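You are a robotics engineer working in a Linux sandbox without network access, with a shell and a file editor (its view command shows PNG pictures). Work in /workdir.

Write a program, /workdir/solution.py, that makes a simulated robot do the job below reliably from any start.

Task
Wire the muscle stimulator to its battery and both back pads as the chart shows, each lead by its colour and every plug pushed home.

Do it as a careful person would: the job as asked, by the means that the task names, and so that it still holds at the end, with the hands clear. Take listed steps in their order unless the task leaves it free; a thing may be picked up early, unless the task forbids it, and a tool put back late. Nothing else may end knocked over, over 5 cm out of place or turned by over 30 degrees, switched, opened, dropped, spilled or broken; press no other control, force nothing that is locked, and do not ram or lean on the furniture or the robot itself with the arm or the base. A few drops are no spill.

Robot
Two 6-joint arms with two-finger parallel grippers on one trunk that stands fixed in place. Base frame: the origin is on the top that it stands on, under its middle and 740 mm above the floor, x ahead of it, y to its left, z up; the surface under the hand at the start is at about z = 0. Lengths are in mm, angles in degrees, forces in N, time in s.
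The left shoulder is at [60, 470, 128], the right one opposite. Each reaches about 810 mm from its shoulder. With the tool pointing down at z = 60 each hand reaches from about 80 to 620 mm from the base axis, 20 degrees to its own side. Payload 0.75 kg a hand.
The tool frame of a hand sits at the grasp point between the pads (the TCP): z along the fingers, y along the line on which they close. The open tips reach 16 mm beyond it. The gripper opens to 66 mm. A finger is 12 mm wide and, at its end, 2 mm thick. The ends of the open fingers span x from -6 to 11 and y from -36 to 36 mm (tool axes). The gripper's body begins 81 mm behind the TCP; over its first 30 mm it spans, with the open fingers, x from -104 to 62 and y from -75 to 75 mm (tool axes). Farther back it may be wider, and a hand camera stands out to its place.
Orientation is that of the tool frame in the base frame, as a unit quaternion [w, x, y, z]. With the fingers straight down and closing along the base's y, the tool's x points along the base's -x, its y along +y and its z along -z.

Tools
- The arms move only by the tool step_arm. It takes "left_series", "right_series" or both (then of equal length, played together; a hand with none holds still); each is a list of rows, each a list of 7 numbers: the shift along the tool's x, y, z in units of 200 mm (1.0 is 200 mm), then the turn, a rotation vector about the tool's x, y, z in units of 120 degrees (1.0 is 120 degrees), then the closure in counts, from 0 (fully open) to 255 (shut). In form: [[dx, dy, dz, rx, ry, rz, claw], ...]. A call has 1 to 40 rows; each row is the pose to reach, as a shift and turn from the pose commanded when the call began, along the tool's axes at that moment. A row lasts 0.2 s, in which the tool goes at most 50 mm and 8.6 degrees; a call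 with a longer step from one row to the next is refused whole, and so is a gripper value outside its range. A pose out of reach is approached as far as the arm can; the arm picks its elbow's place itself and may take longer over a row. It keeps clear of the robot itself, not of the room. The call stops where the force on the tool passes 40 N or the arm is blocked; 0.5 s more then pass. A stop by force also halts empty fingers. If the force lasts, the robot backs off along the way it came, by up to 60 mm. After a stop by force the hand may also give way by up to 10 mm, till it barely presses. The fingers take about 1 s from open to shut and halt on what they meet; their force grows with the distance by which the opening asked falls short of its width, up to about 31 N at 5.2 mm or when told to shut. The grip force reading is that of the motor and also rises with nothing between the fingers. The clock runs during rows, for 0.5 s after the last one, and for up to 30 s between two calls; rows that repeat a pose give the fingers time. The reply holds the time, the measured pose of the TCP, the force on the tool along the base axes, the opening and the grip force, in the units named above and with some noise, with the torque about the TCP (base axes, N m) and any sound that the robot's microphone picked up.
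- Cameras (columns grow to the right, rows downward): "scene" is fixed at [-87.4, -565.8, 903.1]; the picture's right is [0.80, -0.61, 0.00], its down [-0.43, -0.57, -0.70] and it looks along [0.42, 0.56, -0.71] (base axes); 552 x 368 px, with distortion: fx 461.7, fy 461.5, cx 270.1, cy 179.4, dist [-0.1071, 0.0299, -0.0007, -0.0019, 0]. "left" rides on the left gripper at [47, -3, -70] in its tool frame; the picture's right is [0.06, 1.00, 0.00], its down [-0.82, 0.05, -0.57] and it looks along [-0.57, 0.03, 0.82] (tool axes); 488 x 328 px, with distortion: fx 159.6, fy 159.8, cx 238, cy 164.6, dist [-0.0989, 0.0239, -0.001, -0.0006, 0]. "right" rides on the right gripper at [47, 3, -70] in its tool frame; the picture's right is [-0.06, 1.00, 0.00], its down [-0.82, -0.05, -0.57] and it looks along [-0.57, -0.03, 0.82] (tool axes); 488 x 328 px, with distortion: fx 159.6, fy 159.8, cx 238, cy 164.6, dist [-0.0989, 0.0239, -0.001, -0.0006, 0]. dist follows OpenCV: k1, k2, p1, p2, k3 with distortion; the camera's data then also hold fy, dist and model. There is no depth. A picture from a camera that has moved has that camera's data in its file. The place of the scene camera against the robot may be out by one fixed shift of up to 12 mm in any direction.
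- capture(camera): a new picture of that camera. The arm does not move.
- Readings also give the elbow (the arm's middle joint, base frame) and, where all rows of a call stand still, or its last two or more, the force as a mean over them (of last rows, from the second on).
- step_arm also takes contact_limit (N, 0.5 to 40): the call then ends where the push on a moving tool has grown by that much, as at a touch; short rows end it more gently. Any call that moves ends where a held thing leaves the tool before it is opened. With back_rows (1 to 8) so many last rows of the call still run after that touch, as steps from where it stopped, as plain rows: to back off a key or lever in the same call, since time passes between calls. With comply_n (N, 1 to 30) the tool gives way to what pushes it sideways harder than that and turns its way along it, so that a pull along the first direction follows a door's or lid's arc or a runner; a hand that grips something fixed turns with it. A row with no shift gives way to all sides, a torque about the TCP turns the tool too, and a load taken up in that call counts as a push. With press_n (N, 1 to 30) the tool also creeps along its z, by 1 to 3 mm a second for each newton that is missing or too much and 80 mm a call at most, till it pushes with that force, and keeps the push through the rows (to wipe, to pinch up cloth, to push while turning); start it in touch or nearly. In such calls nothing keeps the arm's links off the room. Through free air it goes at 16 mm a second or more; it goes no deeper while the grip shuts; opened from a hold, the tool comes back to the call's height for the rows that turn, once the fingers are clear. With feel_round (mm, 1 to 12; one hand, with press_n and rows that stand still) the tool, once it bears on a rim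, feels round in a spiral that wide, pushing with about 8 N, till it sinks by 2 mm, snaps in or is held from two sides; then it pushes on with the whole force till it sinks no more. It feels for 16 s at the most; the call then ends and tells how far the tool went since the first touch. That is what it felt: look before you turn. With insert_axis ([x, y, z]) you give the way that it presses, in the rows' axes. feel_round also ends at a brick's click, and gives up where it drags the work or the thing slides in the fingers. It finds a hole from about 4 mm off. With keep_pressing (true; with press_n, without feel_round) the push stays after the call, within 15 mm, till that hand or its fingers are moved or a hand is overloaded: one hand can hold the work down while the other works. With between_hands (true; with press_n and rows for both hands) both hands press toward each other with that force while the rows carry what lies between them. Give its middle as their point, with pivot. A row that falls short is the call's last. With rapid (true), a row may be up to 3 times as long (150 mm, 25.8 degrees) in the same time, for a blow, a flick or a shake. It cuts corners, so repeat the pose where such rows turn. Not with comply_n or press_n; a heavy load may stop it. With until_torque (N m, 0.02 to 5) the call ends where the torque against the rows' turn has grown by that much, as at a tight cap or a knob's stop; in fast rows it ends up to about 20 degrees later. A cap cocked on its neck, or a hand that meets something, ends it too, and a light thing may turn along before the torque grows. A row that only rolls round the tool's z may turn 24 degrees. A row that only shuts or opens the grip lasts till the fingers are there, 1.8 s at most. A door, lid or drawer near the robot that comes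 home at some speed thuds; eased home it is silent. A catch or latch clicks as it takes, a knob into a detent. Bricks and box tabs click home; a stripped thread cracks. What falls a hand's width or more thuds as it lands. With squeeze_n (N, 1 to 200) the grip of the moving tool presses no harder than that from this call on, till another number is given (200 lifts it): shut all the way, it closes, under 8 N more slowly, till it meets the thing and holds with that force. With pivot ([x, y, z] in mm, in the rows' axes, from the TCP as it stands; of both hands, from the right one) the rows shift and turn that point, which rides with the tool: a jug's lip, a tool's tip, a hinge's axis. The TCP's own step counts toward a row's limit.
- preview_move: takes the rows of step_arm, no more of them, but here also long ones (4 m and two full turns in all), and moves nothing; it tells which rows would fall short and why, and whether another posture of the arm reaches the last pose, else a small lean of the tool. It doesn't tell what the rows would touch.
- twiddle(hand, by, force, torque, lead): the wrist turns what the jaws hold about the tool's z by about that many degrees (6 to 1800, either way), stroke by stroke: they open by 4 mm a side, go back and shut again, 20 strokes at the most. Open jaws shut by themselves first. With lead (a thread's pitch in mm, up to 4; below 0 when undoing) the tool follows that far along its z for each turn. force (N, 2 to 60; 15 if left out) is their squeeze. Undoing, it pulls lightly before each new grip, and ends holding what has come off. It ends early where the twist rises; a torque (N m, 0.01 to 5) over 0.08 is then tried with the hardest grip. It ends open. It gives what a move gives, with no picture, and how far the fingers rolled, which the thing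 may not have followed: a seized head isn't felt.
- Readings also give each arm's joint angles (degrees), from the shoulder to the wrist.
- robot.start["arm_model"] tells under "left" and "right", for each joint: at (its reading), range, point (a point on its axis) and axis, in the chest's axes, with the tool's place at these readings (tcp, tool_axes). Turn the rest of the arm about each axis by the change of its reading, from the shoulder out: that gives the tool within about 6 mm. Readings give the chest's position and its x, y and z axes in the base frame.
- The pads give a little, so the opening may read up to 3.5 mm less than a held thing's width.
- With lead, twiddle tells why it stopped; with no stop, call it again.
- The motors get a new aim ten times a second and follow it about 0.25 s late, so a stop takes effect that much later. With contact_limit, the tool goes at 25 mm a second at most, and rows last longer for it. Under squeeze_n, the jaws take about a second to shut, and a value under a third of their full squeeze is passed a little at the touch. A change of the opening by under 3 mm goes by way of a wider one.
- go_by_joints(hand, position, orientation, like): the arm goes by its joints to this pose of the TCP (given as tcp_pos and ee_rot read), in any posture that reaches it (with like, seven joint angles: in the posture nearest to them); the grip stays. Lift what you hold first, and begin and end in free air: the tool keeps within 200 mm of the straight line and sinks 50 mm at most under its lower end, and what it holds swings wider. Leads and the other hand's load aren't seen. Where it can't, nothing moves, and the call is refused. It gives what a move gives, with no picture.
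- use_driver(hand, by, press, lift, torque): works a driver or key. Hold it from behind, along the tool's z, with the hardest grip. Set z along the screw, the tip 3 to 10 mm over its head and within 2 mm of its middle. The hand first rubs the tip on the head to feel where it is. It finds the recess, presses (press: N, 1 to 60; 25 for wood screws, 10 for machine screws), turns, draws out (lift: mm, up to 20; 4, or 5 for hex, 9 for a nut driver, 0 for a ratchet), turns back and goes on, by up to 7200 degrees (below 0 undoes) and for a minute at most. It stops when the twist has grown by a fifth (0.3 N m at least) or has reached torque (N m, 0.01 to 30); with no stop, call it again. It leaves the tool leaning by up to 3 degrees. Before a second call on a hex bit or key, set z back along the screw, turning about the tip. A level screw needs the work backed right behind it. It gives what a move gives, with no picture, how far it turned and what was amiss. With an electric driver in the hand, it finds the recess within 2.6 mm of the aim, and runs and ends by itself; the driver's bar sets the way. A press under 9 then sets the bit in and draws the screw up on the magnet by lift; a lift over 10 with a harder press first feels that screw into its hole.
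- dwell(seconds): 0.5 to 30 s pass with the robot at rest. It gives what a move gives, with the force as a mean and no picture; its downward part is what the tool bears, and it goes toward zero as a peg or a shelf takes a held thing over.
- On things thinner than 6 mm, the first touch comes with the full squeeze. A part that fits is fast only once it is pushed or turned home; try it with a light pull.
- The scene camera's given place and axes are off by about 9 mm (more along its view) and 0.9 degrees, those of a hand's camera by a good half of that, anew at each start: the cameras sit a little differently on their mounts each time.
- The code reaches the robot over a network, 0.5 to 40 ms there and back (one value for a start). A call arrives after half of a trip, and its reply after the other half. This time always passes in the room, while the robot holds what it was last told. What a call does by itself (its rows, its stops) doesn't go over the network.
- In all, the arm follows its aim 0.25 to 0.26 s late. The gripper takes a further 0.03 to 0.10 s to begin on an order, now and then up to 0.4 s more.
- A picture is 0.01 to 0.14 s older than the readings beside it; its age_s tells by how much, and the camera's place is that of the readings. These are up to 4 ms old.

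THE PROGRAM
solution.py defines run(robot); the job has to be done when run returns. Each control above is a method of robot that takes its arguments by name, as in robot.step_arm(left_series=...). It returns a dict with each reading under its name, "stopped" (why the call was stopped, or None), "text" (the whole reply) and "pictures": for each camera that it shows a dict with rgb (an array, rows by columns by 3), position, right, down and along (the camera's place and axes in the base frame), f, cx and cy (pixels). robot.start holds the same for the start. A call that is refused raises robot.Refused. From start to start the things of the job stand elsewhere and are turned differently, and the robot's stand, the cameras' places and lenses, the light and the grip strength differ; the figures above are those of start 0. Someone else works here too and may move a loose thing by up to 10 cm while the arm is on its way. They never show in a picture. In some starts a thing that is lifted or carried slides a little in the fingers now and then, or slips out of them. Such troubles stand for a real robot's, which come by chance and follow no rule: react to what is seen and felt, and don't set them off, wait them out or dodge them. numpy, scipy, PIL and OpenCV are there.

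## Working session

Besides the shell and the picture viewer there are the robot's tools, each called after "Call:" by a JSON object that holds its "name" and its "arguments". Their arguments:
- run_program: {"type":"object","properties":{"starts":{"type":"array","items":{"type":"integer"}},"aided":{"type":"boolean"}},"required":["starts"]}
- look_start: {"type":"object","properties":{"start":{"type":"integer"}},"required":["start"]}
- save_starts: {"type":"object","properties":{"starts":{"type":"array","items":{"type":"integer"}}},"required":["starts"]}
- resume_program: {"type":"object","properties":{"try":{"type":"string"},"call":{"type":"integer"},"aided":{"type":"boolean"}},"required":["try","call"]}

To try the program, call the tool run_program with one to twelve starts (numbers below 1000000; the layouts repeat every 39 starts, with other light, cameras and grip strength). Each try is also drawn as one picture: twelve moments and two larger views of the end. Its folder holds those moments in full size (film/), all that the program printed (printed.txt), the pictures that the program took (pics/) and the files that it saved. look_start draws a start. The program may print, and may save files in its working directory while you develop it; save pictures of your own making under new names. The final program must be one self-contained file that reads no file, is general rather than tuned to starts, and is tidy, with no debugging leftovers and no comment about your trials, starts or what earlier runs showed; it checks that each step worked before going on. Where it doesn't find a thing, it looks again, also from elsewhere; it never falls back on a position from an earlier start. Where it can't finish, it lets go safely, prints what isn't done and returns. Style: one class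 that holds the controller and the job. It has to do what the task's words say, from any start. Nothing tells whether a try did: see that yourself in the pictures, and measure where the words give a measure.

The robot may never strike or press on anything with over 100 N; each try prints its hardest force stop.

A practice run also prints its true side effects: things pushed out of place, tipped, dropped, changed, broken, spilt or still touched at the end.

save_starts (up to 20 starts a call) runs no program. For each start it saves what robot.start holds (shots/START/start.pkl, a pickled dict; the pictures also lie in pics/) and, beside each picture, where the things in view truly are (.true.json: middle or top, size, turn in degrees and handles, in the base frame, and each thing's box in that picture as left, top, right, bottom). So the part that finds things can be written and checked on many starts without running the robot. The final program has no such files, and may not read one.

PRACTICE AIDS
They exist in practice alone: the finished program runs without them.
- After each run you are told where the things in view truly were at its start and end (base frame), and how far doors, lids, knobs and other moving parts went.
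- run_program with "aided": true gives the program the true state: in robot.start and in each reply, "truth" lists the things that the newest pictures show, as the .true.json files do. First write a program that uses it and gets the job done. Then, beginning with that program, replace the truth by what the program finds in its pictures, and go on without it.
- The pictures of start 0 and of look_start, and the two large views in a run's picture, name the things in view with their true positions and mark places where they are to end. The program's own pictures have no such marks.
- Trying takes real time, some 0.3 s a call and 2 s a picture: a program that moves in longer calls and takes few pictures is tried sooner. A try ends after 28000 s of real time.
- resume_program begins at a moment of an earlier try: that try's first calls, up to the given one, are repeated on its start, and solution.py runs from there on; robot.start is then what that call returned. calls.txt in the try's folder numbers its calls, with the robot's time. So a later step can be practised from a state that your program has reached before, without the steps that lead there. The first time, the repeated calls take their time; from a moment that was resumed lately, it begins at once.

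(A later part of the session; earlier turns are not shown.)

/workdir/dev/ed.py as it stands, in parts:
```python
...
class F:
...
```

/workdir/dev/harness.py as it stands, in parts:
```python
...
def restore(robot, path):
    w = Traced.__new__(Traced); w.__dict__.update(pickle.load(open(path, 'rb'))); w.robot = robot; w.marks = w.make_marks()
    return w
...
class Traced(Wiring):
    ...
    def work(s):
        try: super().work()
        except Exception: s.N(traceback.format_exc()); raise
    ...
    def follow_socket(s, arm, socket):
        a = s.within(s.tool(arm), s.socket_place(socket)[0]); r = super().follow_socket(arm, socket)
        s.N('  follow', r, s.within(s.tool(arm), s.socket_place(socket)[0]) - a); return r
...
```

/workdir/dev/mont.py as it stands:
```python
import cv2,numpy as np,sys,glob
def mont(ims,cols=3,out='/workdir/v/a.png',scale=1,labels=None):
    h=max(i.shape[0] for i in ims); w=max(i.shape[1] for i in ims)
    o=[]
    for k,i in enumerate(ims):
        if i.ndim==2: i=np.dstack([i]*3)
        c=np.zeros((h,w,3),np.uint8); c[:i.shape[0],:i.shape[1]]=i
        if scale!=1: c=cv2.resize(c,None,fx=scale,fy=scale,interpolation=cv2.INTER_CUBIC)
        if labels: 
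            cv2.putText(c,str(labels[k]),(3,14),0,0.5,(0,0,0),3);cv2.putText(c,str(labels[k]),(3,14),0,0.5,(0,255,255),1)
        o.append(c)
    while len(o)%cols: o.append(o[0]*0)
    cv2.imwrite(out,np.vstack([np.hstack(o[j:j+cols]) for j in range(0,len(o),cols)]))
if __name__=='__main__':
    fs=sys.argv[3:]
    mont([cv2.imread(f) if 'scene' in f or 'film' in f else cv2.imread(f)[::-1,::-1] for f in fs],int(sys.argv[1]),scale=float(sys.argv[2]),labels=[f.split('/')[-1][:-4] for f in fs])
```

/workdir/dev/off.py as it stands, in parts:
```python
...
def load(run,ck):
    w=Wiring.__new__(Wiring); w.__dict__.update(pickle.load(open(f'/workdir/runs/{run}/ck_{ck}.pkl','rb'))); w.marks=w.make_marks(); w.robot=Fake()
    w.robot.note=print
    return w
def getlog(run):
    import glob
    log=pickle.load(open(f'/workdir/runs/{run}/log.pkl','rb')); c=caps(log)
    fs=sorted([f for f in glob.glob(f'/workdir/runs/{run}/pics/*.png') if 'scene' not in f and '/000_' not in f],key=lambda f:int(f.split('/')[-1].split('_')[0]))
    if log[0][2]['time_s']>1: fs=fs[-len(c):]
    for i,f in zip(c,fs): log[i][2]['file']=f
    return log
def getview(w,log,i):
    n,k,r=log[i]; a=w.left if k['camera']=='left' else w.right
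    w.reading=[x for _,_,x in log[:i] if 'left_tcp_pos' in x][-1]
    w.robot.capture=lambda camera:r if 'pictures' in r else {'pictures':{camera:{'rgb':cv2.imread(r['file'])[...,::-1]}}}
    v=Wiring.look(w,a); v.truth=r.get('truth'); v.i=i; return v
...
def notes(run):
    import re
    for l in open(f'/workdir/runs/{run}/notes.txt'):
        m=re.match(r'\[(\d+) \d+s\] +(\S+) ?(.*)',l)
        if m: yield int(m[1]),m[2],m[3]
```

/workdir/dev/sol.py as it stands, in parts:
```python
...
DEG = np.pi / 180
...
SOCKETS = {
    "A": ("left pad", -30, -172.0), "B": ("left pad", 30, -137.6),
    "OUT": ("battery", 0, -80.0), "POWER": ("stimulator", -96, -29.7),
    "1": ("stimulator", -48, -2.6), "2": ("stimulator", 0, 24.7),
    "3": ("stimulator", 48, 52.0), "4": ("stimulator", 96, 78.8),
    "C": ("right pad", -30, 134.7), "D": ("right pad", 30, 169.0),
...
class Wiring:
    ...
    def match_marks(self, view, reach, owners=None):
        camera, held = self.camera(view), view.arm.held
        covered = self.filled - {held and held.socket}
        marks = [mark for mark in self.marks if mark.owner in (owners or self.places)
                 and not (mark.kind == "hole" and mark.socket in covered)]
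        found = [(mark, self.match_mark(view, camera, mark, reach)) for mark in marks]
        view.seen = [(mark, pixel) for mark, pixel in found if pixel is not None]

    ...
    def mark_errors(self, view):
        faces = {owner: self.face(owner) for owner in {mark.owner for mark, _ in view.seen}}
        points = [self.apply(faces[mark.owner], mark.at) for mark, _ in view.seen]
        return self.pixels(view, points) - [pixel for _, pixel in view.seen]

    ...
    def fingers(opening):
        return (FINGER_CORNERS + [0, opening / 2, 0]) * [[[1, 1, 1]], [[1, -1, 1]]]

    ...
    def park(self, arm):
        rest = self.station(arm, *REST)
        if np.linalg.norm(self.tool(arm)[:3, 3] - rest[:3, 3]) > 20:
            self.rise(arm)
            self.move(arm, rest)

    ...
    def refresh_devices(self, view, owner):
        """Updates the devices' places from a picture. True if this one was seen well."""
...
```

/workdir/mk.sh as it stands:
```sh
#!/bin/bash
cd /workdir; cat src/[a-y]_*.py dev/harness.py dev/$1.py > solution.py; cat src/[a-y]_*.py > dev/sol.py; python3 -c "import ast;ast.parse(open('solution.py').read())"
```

```bash
cd /workdir/dev; cat off.py; sed -n 1,200p harness.py | cut -c1-170; head -30 ../runs/028_start143/notes.txt | cut -c1-200
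```

```text
import sys,pickle,importlib; sys.path.insert(0,'/workdir/dev')
from sol import *
from mont import mont
np.set_printoptions(precision=2,suppress=True,linewidth=200)
class Fake: pass
def load(run,ck):
    w=Wiring.__new__(Wiring); w.__dict__.update(pickle.load(open(f'/workdir/runs/{run}/ck_{ck}.pkl','rb'))); w.marks=w.make_marks(); w.robot=Fake()
    w.robot.note=print
    return w
def getlog(run):
    import glob
    log=pickle.load(open(f'/workdir/runs/{run}/log.pkl','rb')); c=caps(log)
    fs=sorted([f for f in glob.glob(f'/workdir/runs/{run}/pics/*.png') if 'scene' not in f and '/000_' not in f],key=lambda f:int(f.split('/')[-1].split('_')[0]))
    if log[0][2]['time_s']>1: fs=fs[-len(c):]
    for i,f in zip(c,fs): log[i][2]['file']=f
    return log
def getview(w,log,i):
    n,k,r=log[i]; a=w.left if k['camera']=='left' else w.right
    w.reading=[x for _,_,x in log[:i] if 'left_tcp_pos' in x][-1]
    w.robot.capture=lambda camera:r if 'pictures' in r else {'pictures':{camera:{'rgb':cv2.imread(r['file'])[...,::-1]}}}
    v=Wiring.look(w,a); v.truth=r.get('truth'); v.i=i; return v
def caps(log): return [i for i,(n,k,r) in enumerate(log) if n=='capture' and k['camera']!='scene']
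def u8(x): return np.clip(x,0,255).astype(np.uint8)
def overlay(w,v,pose,img,k=6,half=(40,52),col=(0,0,255),pin=28):
    c=np.int32(w.pixels(v,pose[:3,3])); lo=np.maximum(c-half,0); hi=lo+2*np.array(half)
    im=cv2.resize(u8(img)[lo[1]:hi[1],lo[0]:hi[0]],None,fx=k,fy=k,interpolation=cv2.INTER_CUBIC)
    im=np.dstack([im]*3) if im.ndim==2 else im[...,::-1].copy()
    to=lambda p:np.int32((w.pixels(v,w.apply(pose,p))-lo+.5)*k)
    for part in PLUG_PARTS: cv2.polylines(im,[cv2.convexHull(to(part))],True,col)
    cv2.circle(im,to([pin,0,0]).tolist(),3,col)
    return im[::-1,::-1]
def ck_before(run,i):
    import glob
    return max(k for k in [int(f.split('ck_')[1][:-4]) for f in glob.glob(f'/workdir/runs/{run}/ck_*.pkl')] if k<=i)
def notes(run):
    import re
    for l in open(f'/workdir/runs/{run}/notes.txt'):
        m=re.match(r'\[(\d+) \d+s\] +(\S+) ?(.*)',l)
        if m: yield int(m[1]),m[2],m[3]


import pickle, time, traceback, os
class Logged:
    def __init__(s, robot):
        s.r = robot; s.start = robot.start; s.Refused = robot.Refused; s.log = [('start', {}, robot.start)]; s.notes = open('notes.txt', 'w'); s.t0 = time.time()
    def __getattr__(s, name):
        def call(**k):
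            r = getattr(s.r, name)(**k)
            s.log.append((name, k, {a: b for a, b in r.items() if a not in ('pictures', 'text')}))
            extra = [l for l in r['text'].split('\n') if not l.startswith(('time_s', 'left', 'right', 'chest', 'taken', 'stops so far'))]
            if extra or r.get('stopped'): s.note(name, 'SAYS', str(extra)[:130])
            return r
        return call
    def note(s, *a):
        with np.printoptions(precision=2, suppress=True, linewidth=200):
            print('[%d %ds]' % (len(s.log) - 1, time.time() - s.t0), *[round(float(x), 2) if isinstance(x, (float, np.floating)) else x for x in a], file=s.notes, flush=T
def checkpoint(w, tag=''):
    n = len(w.robot.log) - 1
    pickle.dump({k: v for k, v in w.__dict__.items() if k not in ('robot', 'marks')}, open('ck_%s.pkl' % (tag or n), 'wb')); w.robot.note('checkpoint', tag, n)
def restore(robot, path):
    w = Traced.__new__(Traced); w.__dict__.update(pickle.load(open(path, 'rb'))); w.robot = robot; w.marks = w.make_marks()
    return w
def P(p): return p and '%s(%.0f,%.0f h%.0f s%.2f c%.1f)' % (p.colour, *p.place[:2], p.heading / DEG, p.score, p.crowding)
class Traced(Wiring):
    def N(s, *a): s.robot.note(*a)
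    def serve(s, socket):
        checkpoint(s); pickle.dump(s.robot.log, open('log.pkl', 'wb'))
        s.N('== NEXT', socket, [P(p) for p in s.loose_plugs(s.wiring[socket])]); return super().serve(socket)
    def review(s):
        checkpoint(s); s.N('== REVIEW'); return super().review()
    def scan(s, colours):
        s.N('scan', *colours); return super().scan(colours)
    def snags(s, *a):
        r = super().snags(*a); s.N('  snags', r[0].sum((0, 1)), r[1].any()); return r
    def pull(s, arm, source):
        r = super().pull(arm, source); p = s.tool(arm)[:3, 3]; d = np.linalg.norm(p - source); g = s.give(arm, p, (p - source) / d)
        s.N('    pull', r, 'lag', r * g + FREE_TRAIL, 'give', g, 'span', int(d), np.int32(p)); return r
    def draw(s, *a):
        r = super().draw(*a)
        if not r: s.N('TAUT', a[-1])
        return r
    def back_out(s, *a):
        r = super().back_out(*a); s.N('back out', r); return r
    def fit_grip(s, view, e):
        r = super().fit_grip(view, e); s.N('  grip', e[[0, 2]], ((r[0] - e) / [1, 1, 1, DEG, DEG])[[0, 2, 4]], r[1], view.width); return r
    def attempt(s, step, *a):
        def wrapped(*a):
            try: step(*a)
            except s.Setback as e:
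                s.N('SETBACK', e); s.count = getattr(s, 'count', 0) + (0.3 if 'moved' in str(e) or 'not where' in str(e) else 1)
                if s.count > LIMIT or os.path.exists('/workdir/STOP'): raise RuntimeError('too many')
                raise
        if os.path.exists('/workdir/STOP'): raise RuntimeError('stop')
        return super().attempt(wrapped, *a)
    def work(s):
        try: super().work()
        except Exception: s.N(traceback.format_exc()); raise
    def calibrate(s, views):
        r = super().calibrate(views); s.N('calibrate', r, {o[:5]: (p / [1, 1, DEG]).round(1).tolist() for o, p in s.places.items()}); return r
    def read_chart(s, views):
        r = super().read_chart(views); s.N('chart', ' '.join(k + v[:3] for k, v in r.items())); return r
    def note_plugs(s, view, colours):
        r = super().note_plugs(view, colours)
        if r or len(colours) == 1: s.N('  saw', *map(P, r))
        return r
    def take(s, way, socket):
        p = way.spot; s.N('take', '%s(%.0f,%.0f h%.0f)' % (p.colour, *p.place[:2], p.heading / DEG), p.part, p.behind, 'crowd', p.crowding, 'apart' if p.apart else 'NEAR'
    def shut(s, arm, *a):
        r = super().shut(arm, *a)
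        s.N('  closed', s.width(arm), s.reading[arm.side + '_gripper_force'], s.tool(arm)[:3, 3], s.reading[arm.side + '_ft_force'], *a)
        return r
    def fit_outline(s, *a):
        r = super().fit_outline(*a); s.last_fit = r; return r
    def follow_socket(s, arm, socket):
        a = s.within(s.tool(arm), s.socket_place(socket)[0]); r = super().follow_socket(arm, socket)
        s.N('  follow', r, s.within(s.tool(arm), s.socket_place(socket)[0]) - a); return r
    def settle(s, arm, goal, point, *a):
        n = len(s.robot.log); super().settle(arm, goal, point, *a)
        s.N('  settle', len(s.robot.log) - n, s.within(goal, s.apply(s.tool(arm), point)) - point)
    def push(s, arm, socket, roll, *a):
        s.N('push', socket, arm.side, roll, 'slack', s.slack(socket), *a); s.frame0 = s.seat(socket, -HALF_BARREL); s.top = 0
        r = super().push(arm, socket, roll, *a); s.N('PUSHED', socket, r, s.snapped, 'top', s.top); return r
    def exert(s, arm, goal, point, force):
        r = super().exert(arm, goal, point, force); p = np.linalg.inv(s.frame0) @ s.tool(arm) @ s.grip(arm.held.state); p[:3, 3] = s.within(s.frame0, s.tip(arm)); s.top =
        t = [(np.int32(t['centre']).tolist(), t['tilt']) for t in s.reading.get('truth', []) if t['name'] == arm.held.colour + ' plug' and np.linalg.norm(t['centre'] - po
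        s.N('    f %.1f' % np.linalg.norm(force), p[:3, 3].round(1), (p[1:3, 0] / DEG).round(1), np.int32(s.reading[arm.side + '_ft_force']), *t); return r
    def refresh_devices(s, view, owner):
        a = s.places[owner].copy(); r = super().refresh_devices(view, owner)
        s.N('  refresh', owner, r, (s.places[owner] - a) / [1, 1, DEG], sum(m.owner == owner for m, _ in view.seen)); return r
    def plug_offset(s, view, socket):
        r = super().plug_offset(view, socket); s.N('GAP', socket, r); return r
    def lay(s, arm, place, heading):
        s.N('lay', arm.side, place[:2]); return super().lay(arm, place, heading)
LIMIT = 12
def run(robot):
    L = Logged(robot)
    try: experiment(L)
    except Exception: L.note(traceback.format_exc()); print(traceback.format_exc()[-300:])
    finally: pickle.dump(L.log, open('log.pkl', 'wb'))
[20 39s] calibrate True {'batte': [434.3, 129.3, 4.3], 'stimu': [442.4, -51.7, 0.3], 'left ': [424.1, 272.0, 2.5], 'right': [423.4, -279.6, 3.8], 'chart': [563.3, -25.3, 0.8]}
[20 39s] chart Ayel Bred OUTbla POWERbla 1red 2yel 3gre 4blu Cblu Dgre
[20 42s]   saw yellow(345,286 h87 s0.94 c0.0) blue(313,207 h103 s0.63 c0.4) black(391,356 h81 s0.81 c0.9)
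[20 47s]   saw black(313,-156 h-95 s0.87 c0.2)
[20 51s]   saw yellow(345,286 h86 s0.94 c0.8) yellow(313,168 h45 s0.45 c0.0) black(392,356 h81 s0.86 c0.9)
[20 55s]   saw yellow(331,-60 h284 s0.51 c0.0) blue(332,67 h287 s0.38 c0.0) red(264,133 h96 s0.96 c0.0)
[20 58s]   saw blue(314,205 h104 s0.68 c0.4) red(265,137 h96 s0.65 c0.0)
[20 62s]   saw yellow(330,-216 h-102 s0.93 c0.6) blue(359,-70 h-65 s0.50 c0.1) black(313,-158 h-94 s0.91 c0.2) green(193,-240 h-86 s0.86 c0.0)
[20 66s]   saw blue(313,203 h103 s0.95 c0.8) blue(339,-24 h269 s0.45 c0.7) blue(347,-58 h273 s0.54 c0.1)
[20 68s]   saw yellow(331,-218 h-101 s0.93 c0.0) blue(327,-311 h-99 s0.92 c0.1) black(314,-158 h-94 s0.81 c0.0) red(317,-384 h-85 s0.64 c0.0)
[20 69s]   saw red(264,136 h96 s0.96 c0.0)
[20 70s]   saw blue(327,-311 h-98 s0.95 c0.7) black(314,-151 h73 s0.75 c0.0) red(302,-183 h-67 s0.40 c3.1)
[20 71s]   saw yellow(344,281 h86 s0.90 c0.0) blue(313,205 h103 s0.95 c0.7) red(264,137 h96 s0.91 c0.0)
[20 72s]   saw yellow(330,-217 h-102 s0.93 c0.0) black(314,-158 h-93 s0.93 c0.0)
[20 72s] scan yellow blue black red green
[25 94s]   saw yellow(345,294 h88 s0.88 c0.0) blue(313,219 h105 s0.57 c0.0) black(390,364 h81 s0.42 c0.0) black(449,163 h130 s0.38 c0.0)
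[25 94s]   saw yellow(332,-217 h-103 s0.86 c0.0) black(315,-160 h-95 s0.77 c0.0) red(266,132 h96 s0.97 c0.0) green(195,-242 h-86 s0.76 c0.0)
[28 98s]   saw yellow(344,294 h87 s0.83 c0.0) blue(314,216 h105 s0.76 c0.0) black(390,366 h81 s0.77 c0.0) red(266,150 h95 s0.85 c0.0)
[28 99s]   saw yellow(332,-217 h-102 s0.85 c0.0) blue(315,200 h103 s0.92 c0.0) blue(328,-311 h-99 s0.94 c0.0) black(314,-160 h-95 s0.86 c0.0) red(266,132 h96 s0.96 c0.0) red(318,-383 h-85 s0.94 c0.0) 
[31 104s]   saw yellow(343,295 h87 s0.68 c0.0) black(390,367 h82 s0.53 c0.0) red(265,151 h95 s0.84 c0.0) green(153,287 h95 s0.74 c0.0)
[31 105s]   saw yellow(332,-218 h-102 s0.89 c0.0) blue(328,-311 h-100 s0.90 c0.0) black(315,-159 h-95 s0.95 c0.0) red(318,-383 h-85 s0.90 c0.0)
[31 105s] checkpoint  31
[31 105s] == NEXT POWER ['black(392,356 h81 s0.86 c0.9)', 'black(315,-159 h-95 s0.95 c0.0)']
[34 112s]   saw black(315,-157 h-94 s0.89 c0.5)
[34 112s] take black(315,-157 h-94) barrel 0 crowd 0.5 NEAR right True 0 15 0
[36 114s]   settle 1 [-0.37  1.42  0.01]
[38 117s]   saw black(315,-154 h-94 s0.71 c0.2)
[39 118s]   settle 1 [0.47 0.81 0.34]
[41 123s]   closed 14.7 8.1 [ 315.52 -151.87   20.96] [-1.3, 0.6, 4.4] 8
[43 131s]   grip [  1.76 -11.44] [ 0.6  0.  -2.5] 0.24 14.7
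```

```bash
cd /workdir/runs; for d in 020_* 027_* 028_*; do echo $d $(grep -c "follow True" $d/notes.txt) $(grep -c "follow False" $d/notes.txt) pushfail $(grep -c "PUSHED .* False" $d/notes.txt) backoutF $(grep -c "back out False" $d/notes.txt); done
```

```text
020_start117 31 1 pushfail 0 backoutF 0
020_start118 30 0 pushfail 0 backoutF 0
020_start120 30 0 pushfail 0 backoutF 0
020_start121 33 1 pushfail 3 backoutF 0
020_start122 30 0 pushfail 0 backoutF 0
020_start123 30 0 pushfail 0 backoutF 0
020_start124 30 0 pushfail 0 backoutF 0
020_start125 30 0 pushfail 0 backoutF 0
020_start126 29 1 pushfail 6 backoutF 0
020_start127 29 1 pushfail 0 backoutF 0
020_start128 28 2 pushfail 0 backoutF 0
020_start129 30 0 pushfail 0 backoutF 0
027_start130 30 0 pushfail 0 backoutF 0
027_start131 30 0 pushfail 0 backoutF 0
027_start132 30 0 pushfail 0 backoutF 0
027_start133 30 0 pushfail 0 backoutF 0
027_start134 30 0 pushfail 0 backoutF 0
027_start135 30 0 pushfail 0 backoutF 0
027_start136 30 0 pushfail 0 backoutF 0
027_start137 30 0 pushfail 0 backoutF 0
027_start138 30 0 pushfail 0 backoutF 0
027_start139 30 0 pushfail 0 backoutF 0
027_start140 30 0 pushfail 0 backoutF 0
027_start141 30 0 pushfail 0 backoutF 0
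028_start119 30 0 pushfail 0 backoutF 0
028_start142 29 1 pushfail 1 backoutF 0
028_start143 24 36 pushfail 10 backoutF 2
028_start144 30 0 pushfail 0 backoutF 0
028_start145 29 1 pushfail 0 backoutF 0
028_start146 30 0 pushfail 1 backoutF 0
028_start147 30 0 pushfail 0 backoutF 0
028_start148 30 0 pushfail 0 backoutF 0
028_start149 30 0 pushfail 0 backoutF 0
028_start150 30 0 pushfail 0 backoutF 0
028_start151 30 0 pushfail 0 backoutF 0
028_start152 30 0 pushfail 0 backoutF 0
```

```bash
cd /workdir/dev; cat > t90.py <<'E'
from off import *
run='028_start143'; log=getlog(run)
ims=[]
for ck,refresh,calls,sock in [(400,426,[429,434,438],'A'),(574,None,None,'B')]:
    w=load(run,ck); 
    ns=[(i,a,b) for i,a,b in notes(run) if i>ck]
    if refresh is None:
        refresh=next(i for i,a,b in ns if a=='refresh' and 'True' in b); calls=[i for i,a,b in ns if a=='follow'][:4]
    w.left.held=Record(socket=sock,colour=w.wiring[sock],behind=0)
    print('offset',w.left.offset/DEG,'drift',w.left.drift/DEG,'mount',w.left.mount_error)
    v=getview(w,log,refresh); print(w.refresh_devices(v,'left pad'),[(m.owner,m.socket,m.kind) for m,_ in v.seen],v.drift/DEG)
    for c in calls:
        v=getview(w,log,c)
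        for reach in (6,8,14,20):
            w.match_marks(v,reach,['left pad'])
            print(c,reach,[(m.socket,m.kind) for m,_ in v.seen], w.mark_errors(v).ravel() if v.seen else '')
E
python3 t90.py
```

```text
offset [ 0.59  1.02 -0.49 -4.85  0.17  3.25] drift [0. 0. 0. 0. 0. 0.] mount [ 0.24  4.78  3.8   0.   -0.01  0.  ]
True [('left pad', 'A', 'hole'), ('left pad', 'B', 'hole')] [ 0.01 -0.16 -0.15 -0.03 -0.04  0.  ]
429 6 [('A', 'hole'), ('A', 'label')] [-1.27  5.06 -1.19  5.33]
429 8 [('A', 'hole'), ('A', 'label')] [-1.27  5.06 -1.19  5.33]
429 14 [('A', 'hole'), ('A', 'label')] [-1.27  5.06 -1.19  5.33]
429 20 [('A', 'hole'), ('A', 'label')] [-1.27  5.06 -1.19  5.33]
434 6 [('A', 'hole'), ('A', 'label')] [-1.02  5.18 -1.01  5.5 ]
434 8 [('A', 'hole'), ('A', 'label')] [-1.02  5.18 -1.01  5.5 ]
434 14 [('A', 'hole'), ('A', 'label')] [-1.02  5.18 -1.01  5.5 ]
434 20 [('A', 'hole'), ('A', 'label')] [-1.02  5.18 -1.01  5.5 ]
438 6 [('A', 'label')] [-2.21  7.31]
438 8 [('A', 'label')] [-2.22  7.37]
438 14 [('A', 'label')] [-2.22  7.37]
438 20 [('A', 'label')] [-2.22  7.37]
offset [ 0.59  1.02 -0.49 -4.85  0.17  3.25] drift [0. 0. 0. 0. 0. 0.] mount [ 0.24  4.78  3.8   0.   -0.01  0.  ]
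True [('left pad', 'A', 'label'), ('left pad', 'B', 'hole')] [-0.01 -0.18 -0.17 -0.04 -0.04  0.01]
597 6 [('B', 'hole'), ('B', 'label')] [0.17 4.58 0.36 4.86]
597 8 [('B', 'hole'), ('B', 'label')] [0.17 4.58 0.36 4.86]
597 14 [('B', 'hole'), ('B', 'label')] [0.17 4.58 0.36 4.86]
597 20 [('B', 'hole'), ('B', 'label')] [0.17 4.58 0.36 4.86]
606 6 [('B', 'hole'), ('B', 'label')] [0.02 4.62 0.17 4.95]
606 8 [('B', 'hole'), ('B', 'label')] [0.02 4.62 0.17 4.95]
606 14 [('B', 'hole'), ('B', 'label')] [0.02 4.62 0.17 4.95]
606 20 [('B', 'hole'), ('B', 'label')] [0.02 4.62 0.17 4.95]
608 6 [('B', 'hole'), ('B', 'label')] [-0.89  5.95 -0.8   6.46]
608 8 [('B', 'hole'), ('B', 'label')] [-0.89  5.95 -0.8   6.46]
608 14 [('B', 'hole'), ('B', 'label')] [-0.89  5.95 -0.8   6.46]
608 20 [('B', 'hole'), ('B', 'label')] [-0.89  5.95 -0.8   6.46]
610 6 [('B', 'label')] [-1.23  7.12]
610 8 [('B', 'label')] [-1.23  7.13]
610 14 [('B', 'label')] [-1.23  7.13]
610 20 [('B', 'label')] [-1.23  7.13]
```

```bash
cd /workdir/dev; cat > t91.py <<'E'
from off import *
import glob,os
rows=[]
for d in sorted(glob.glob('/workdir/runs/02[078]_*')):
    run=os.path.basename(d); log=getlog(run); ns=list(notes(run))
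    for k,(i,a,b) in enumerate(ns):
        if a=='==' and b.startswith('NEXT'):
            sock=b.split()[1]; end=next((j for j in range(k+1,len(ns)) if ns[j][1]=='=='),len(ns)); part=ns[k:end]
            f=[x for x in part if x[1]=='follow']
            if not f: continue
            w=load(run,i); owner=SOCKETS[sock][0]
            for r in [x for x in part if x[1]=='refresh' and x[0]<f[0][0]]:
                v=getview(w,log,r[0]); v.arm.held=Record(socket=sock,colour=w.wiring[sock],behind=0); w.refresh_devices(v,owner)
            v=getview(w,log,f[0][0]); w.match_marks(v,12,[owner]); own=[m.socket==sock for m,_ in v.seen]
            e=w.mark_errors(v)[own] if any(own) else np.zeros((0,2))
            rows.append((run,sock,f[0][0],f[0][2].split()[0],e))
pickle.dump(rows,open('/tmp/rows.pkl','wb'))
for r in rows:
    e=r[4]
    if r[3]=='False' or len(e)<2 or abs(e).max()>2.8 or np.ptp(e,axis=0).max()>0.8: print(*r[:4],e.ravel())
print(len(rows),np.percentile([abs(r[4]).max(1).min() for r in rows if len(r[4])],[50,90,99]))
E
time python3 t91.py
```

```text
020_start117 1 112 True [0.29 1.08]
020_start117 POWER 203 True [-0.1 -0.5]
020_start118 POWER 135 True [-0.05 -1.05]
020_start118 A 372 True [-0.26 -1.1 ]
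020_start120 POWER 210 True [-0.12  1.32]
020_start121 POWER 194 True [0.62 0.6 ]
020_start122 POWER 153 True [ 1.19 -0.61]
020_start123 POWER 91 True [1.43 0.09]
020_start124 POWER 79 True [ 0.48 -1.  ]
020_start125 POWER 85 True [ 1.27 -1.25]
020_start126 POWER 227 True [1.07 0.51]
020_start126 3 276 True [-1.41  0.51]
020_start127 4 83 True [-0.11  0.14]
020_start127 POWER 125 True [ 0.03 -0.42]
020_start128 POWER 154 True [ 0.48 -0.27]
020_start129 POWER 180 True [-0.08  0.39]
027_start130 POWER 134 True [-0.2   1.69]
027_start130 3 220 True [ 1.82 -0.89]
027_start130 A 313 True [-0.59  2.61 -0.55  2.81]
027_start131 POWER 152 True [0.78 0.38]
027_start132 POWER 200 True [-0.22  1.48]
027_start132 1 264 True [ 1.29 -0.72]
027_start133 POWER 215 True [-0.47  0.45]
027_start134 POWER 148 True [0.3  0.68]
027_start135 POWER 139 True [-0.58 -0.9 ]
027_start135 3 221 True [0.36 0.74]
027_start136 POWER 159 True [-0.66  0.98]
027_start137 POWER 180 True [0.27 1.49]
027_start137 3 266 True [ 0.07 -0.65]
027_start138 POWER 180 True [0.19 1.11]
027_start138 3 223 True [-0.82  1.15]
027_start139 POWER 212 True [-0.01 -0.21]
027_start140 POWER 163 True [ 0.61 -0.83]
027_start141 POWER 163 True [-0.82  1.65]
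028_start119 POWER 152 True [1.02 0.1 ]
028_start142 POWER 168 True [0.5  1.06]
028_start143 POWER 51 True [0.81 2.32]
028_start143 A 429 False [-1.27  5.06 -1.19  5.33]
028_start143 B 597 False [0.17 4.58 0.36 4.86]
028_start143 B 720 False [0.04 4.59 0.18 5.02]
028_start143 OUT 815 True [-1.81  3.27 -1.94  3.54 -1.98  3.59]
028_start144 POWER 171 True [-0.21 -0.29]
028_start144 A 388 True [-0.1   3.41  0.03  3.73]
028_start145 POWER 86 True [-0.03  2.31]
028_start146 4 87 True [-0.43  1.07]
028_start146 POWER 136 True [ 0.33 -0.  ]
028_start147 POWER 92 True [0.1  0.89]
028_start148 POWER 160 True [0.54 0.03]
028_start149 POWER 145 True [ 1.02 -0.44]
028_start150 POWER 156 True [-0.   2.4]
028_start151 POWER 144 True [0.48 0.62]
028_start152 POWER 183 True [0.02 1.24]
361 [0.72 1.6  3.33]
real	0m49.693s
user	0m44.364s
sys	0m1.958s
```

```bash
cd /workdir/dev; ls x*.py; tail -n 8 $(ls -t x*.py | head -3); cat ed.py; grep -n "follow_socket" ../src/*.py; sed -n '398,403p' ../runs/028_start143/calls.txt | cut -c1-120
```

```text
x1.py
x2.py
x3.py
x4.py
x5.py
x6.py
x7.py
==> x6.py <==
def experiment(L):
    global FREE_TRAIL
    FREE_TRAIL = 2.0
    w = restore(L, '/workdir/runs/020_start126/ck_375.pkl')
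    w.attempt(w.serve, 'B'); w.park(w.left)

==> x7.py <==
        return True
    T('lifted'); p = w.tool(a)
    draw(w.pose([367, 306, 125], w.attitude(0, 28)), 2); T('taut')
    w.move(a, p, free=False)
    w.move(a, w.pose([190, 130, 112], w.attitude(70, 0)), free=False); T('back')
    draw(w.pose([150, 260, 112], w.attitude(70, 0)), 4); T('drawn')
    w.move(a, p, free=False); T('return')
    draw(w.pose([367, 306, 125], w.attitude(0, 28)), 2); T('again')

==> x5.py <==
class Forced(Traced):
    def handles(s, plug, socket):
        r = super().handles(plug, socket)
        return r if s.tried[socket] else sorted(r, key=lambda p: p.part != 'top')
def experiment(L):
    n = int(os.getcwd().split('start')[-1])
    (Forced if n in (22,) else Traced)(L).run()
import glob
class F:
    def __init__(s,k): s.p=k if '/' in k else glob.glob('/workdir/src/%s_*.py'%k)[0]; s.s=open(s.p).read()
    def r(s,a,b):
        if a not in s.s: print('!!! NOT FOUND in',s.p,':',a[:70])
        s.s=s.s.replace(a,b); open(s.p,'w').write(s.s); return s
    def cut(s,a,b,new):
        i=s.s.index(a); j=s.s.index(b,i) if b else len(s.s); s.s=s.s[:i]+new+s.s[j:]; open(s.p,'w').write(s.s); return s
../src/f_hand.py:390:    def follow_socket(self, arm, socket):
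../src/f_hand.py:492:                if not self.follow_socket(arm, socket) and gap > 10 and not trusted:
398 448.6 s step_arm
399 450.0 s step_arm
400 450.0 s capture
401 452.1 s step_arm
402 456.7 s step_arm
403 457.8 s step_arm
```

```bash
cd /workdir/dev; cat > /tmp/e.py <<'E'
from ed import F
F('f').r('''    def follow_socket(self, arm, socket):
        """Sights the socket between the fingers. False if it is not where it was."""''','''    def follow_socket(self, arm, socket, tolerance):
        """Sights the socket between the fingers. False if it is more than so many pixels from where it was."""''').r(
'''        self.match_marks(view, 6, [owner])
        own =''','''        self.match_marks(view, int(tolerance) + 3, [owner])
        own =''').r('.max(1).min() > 3.5:','.max(1).min() > tolerance:').r(
'''                if not self.follow_socket(arm, socket) and gap > 10 and not trusted:
''','''                sighted = self.follow_socket(arm, socket, 9 if trusted and gap > 10 else 3.5)
                if not sighted and gap > 10 and not trusted:
''')
F('/workdir/dev/harness.py').r('def follow_socket(s, arm, socket):','def follow_socket(s, arm, socket, *t):').r('super().follow_socket(arm, socket)','super().follow_socket(arm, socket, *t)')
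E
PYTHONPATH=. python3 /tmp/e.py; cat > x8.py <<'E'
def experiment(L):
    w = restore(L, '/workdir/runs/028_start143/ck_400.pkl')
    w.work(); w.park(w.left); w.park(w.right)
E
cd ..; ./mk.sh x8
```

```text
(no output)
```

Call:
{"name": "resume_program", "arguments": {"try": "028_start143", "call": 400, "aided": false}}

```text
start 143: the program ran to its end; ended at 683 s after 233 calls; force stops 0; side effects: none; picture: runs/029_start143/film.png
truly, at the start (base frame, mm): green lead middle [166.0, 15.0, 3.0]; green plug middle [144.0, 278.0, 8.0], turned 5.0 degrees; green plug middle [185.0, -248.0, 8.0], turned -177.0 degrees; red lead middle [283.0, -127.0, 3.0]; red plug middle [258.0, 136.0, 8.0], turned 134.0 degrees; red plug middle [309.0, -390.0, 8.0], turned 170.0 degrees; black lead middle [351.0, 93.0, 3.0]; black plug middle [387.0, 351.0, 8.0], turned -8.0 degrees; black plug middle [307.0, -162.0, 8.0], turned 176.0 degrees; blue lead middle [337.0, -57.0, 3.0]; blue plug middle [308.0, 204.0, 8.0], turned -168.0 degrees; blue plug middle [319.0, -317.0, 8.0], turned -8.0 degrees; yellow lead middle [316.0, 32.0, 3.0]; yellow plug middle [340.0, 284.0, 8.0], turned 176.0 degrees; yellow plug middle [323.0, -223.0, 8.0], turned -11.0 degrees; battery box middle [478.0, 128.0, 40.0], turned -86.0 degrees
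truly, at the end (base frame, mm): green lead middle [291.0, -203.0, 24.0]; green plug middle [423.0, -104.0, 40.0], turned 90.0 degrees; green plug middle [418.0, -322.0, 40.0], turned -83.0 degrees; red lead middle [304.0, 94.0, 18.0]; red plug middle [422.0, 242.0, 40.0], turned 91.0 degrees; red plug middle [423.0, -8.0, 40.0], turned 23.0 degrees; black lead middle [314.0, 80.0, 19.0]; black plug middle [414.0, 124.0, 40.0], turned -86.0 degrees; black plug middle [421.0, 40.0, 40.0], turned -90.0 degrees; blue lead middle [342.0, -134.0, 19.0]; blue plug middle [424.0, -152.0, 40.0], turned 90.0 degrees; blue plug middle [409.0, -262.0, 40.0], turned 94.0 degrees; yellow lead middle [325.0, 110.0, 12.0]; yellow plug middle [419.0, 301.0, 40.0], turned 90.0 degrees; yellow plug middle [423.0, -56.0, 40.0], turned 93.0 degrees; ridged roller middle [295.0, -474.0, 24.0], turned -90.0 degrees
```

```bash
cd /workdir; grep -E "NEXT|follow|PUSHED|push |SETBACK|f 0.0 \[-" runs/029_start143/notes.txt | cut -c1-110
```

```text
[4 7s] == NEXT A ['yellow(336,195 h103 s0.80 c0.0)']
[32 126s] == NEXT A ['yellow(377,197 h39 s0.93 c0.0)']
[52 178s]   follow False [0. 0. 0.]
[57 193s]   follow True [3.71 0.44 2.86]
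[59 198s]   follow True [0.77 0.58 0.4 ]
[61 202s]   follow True [-0.08  0.18  0.06]
[62 205s] push A left 0 slack 22.43 [0. 0. 0.]
[63 207s]     f 0.0 [-3.  -0.3  1.8] [0.2 0. ] [-5  3  0]
[64 210s]     f 0.0 [-0.4 -1.8  1.1] [ 0.2 -0.1] [-6  2  0]
[74 233s] PUSHED A True True top 2.57
[78 239s] == NEXT B ['red(280,155 h91 s0.86 c0.0)']
[104 317s]   follow True [-1.06  0.67 -0.86]
[106 321s]   follow True [0.47 0.5  0.22]
[108 324s]   follow True [-0.07  0.09 -0.07]
[109 326s] push B left 0 slack 19.76 [0. 0. 0.]
[110 328s]     f 0.0 [-1.4 -0.3  1.9] [-0. -0.] [-5  3  0]
[126 363s] PUSHED B False False top 5.82
[131 374s]   follow False [0. 0. 0.]
[138 392s]   follow True [ 0.86 -1.79 -0.42]
[140 396s]   follow True [0.4  0.84 0.5 ]
[142 399s]   follow True [ 0.07  0.18 -0.01]
[143 401s] push B left 0 slack 6.62 [0. 0. 0.]
[144 403s]     f 0.0 [-1.9 -1.9  1.9] [-0.1  0. ] [-6  4  0]
[157 430s] PUSHED B True True top 4.92
[163 438s] == NEXT OUT ['black(373,364 h88 s0.80 c0.0)']
[182 495s]   follow True [-0.93 -0.12 -1.65]
[185 502s]   follow True [0.32 0.27 0.82]
[188 508s]   follow True [0.26 0.38 0.05]
[190 512s] push OUT left 0 slack 10.77 [0. 0. 0.]
[191 514s]     f 0.0 [-1.9 -1.6  2.2] [0.  0.1] [-5  5  1]
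[192 516s]     f 0.0 [-0.2 -0.6  0.7] [ 0.1 -0. ] [-6  6  0]
[201 534s] PUSHED OUT True True top 3.14
```

```bash
cd /workdir; ./mk.sh x3; df -h . | tail -1
```

```text
/dev/vda        252G   16G   66G  20% /
```

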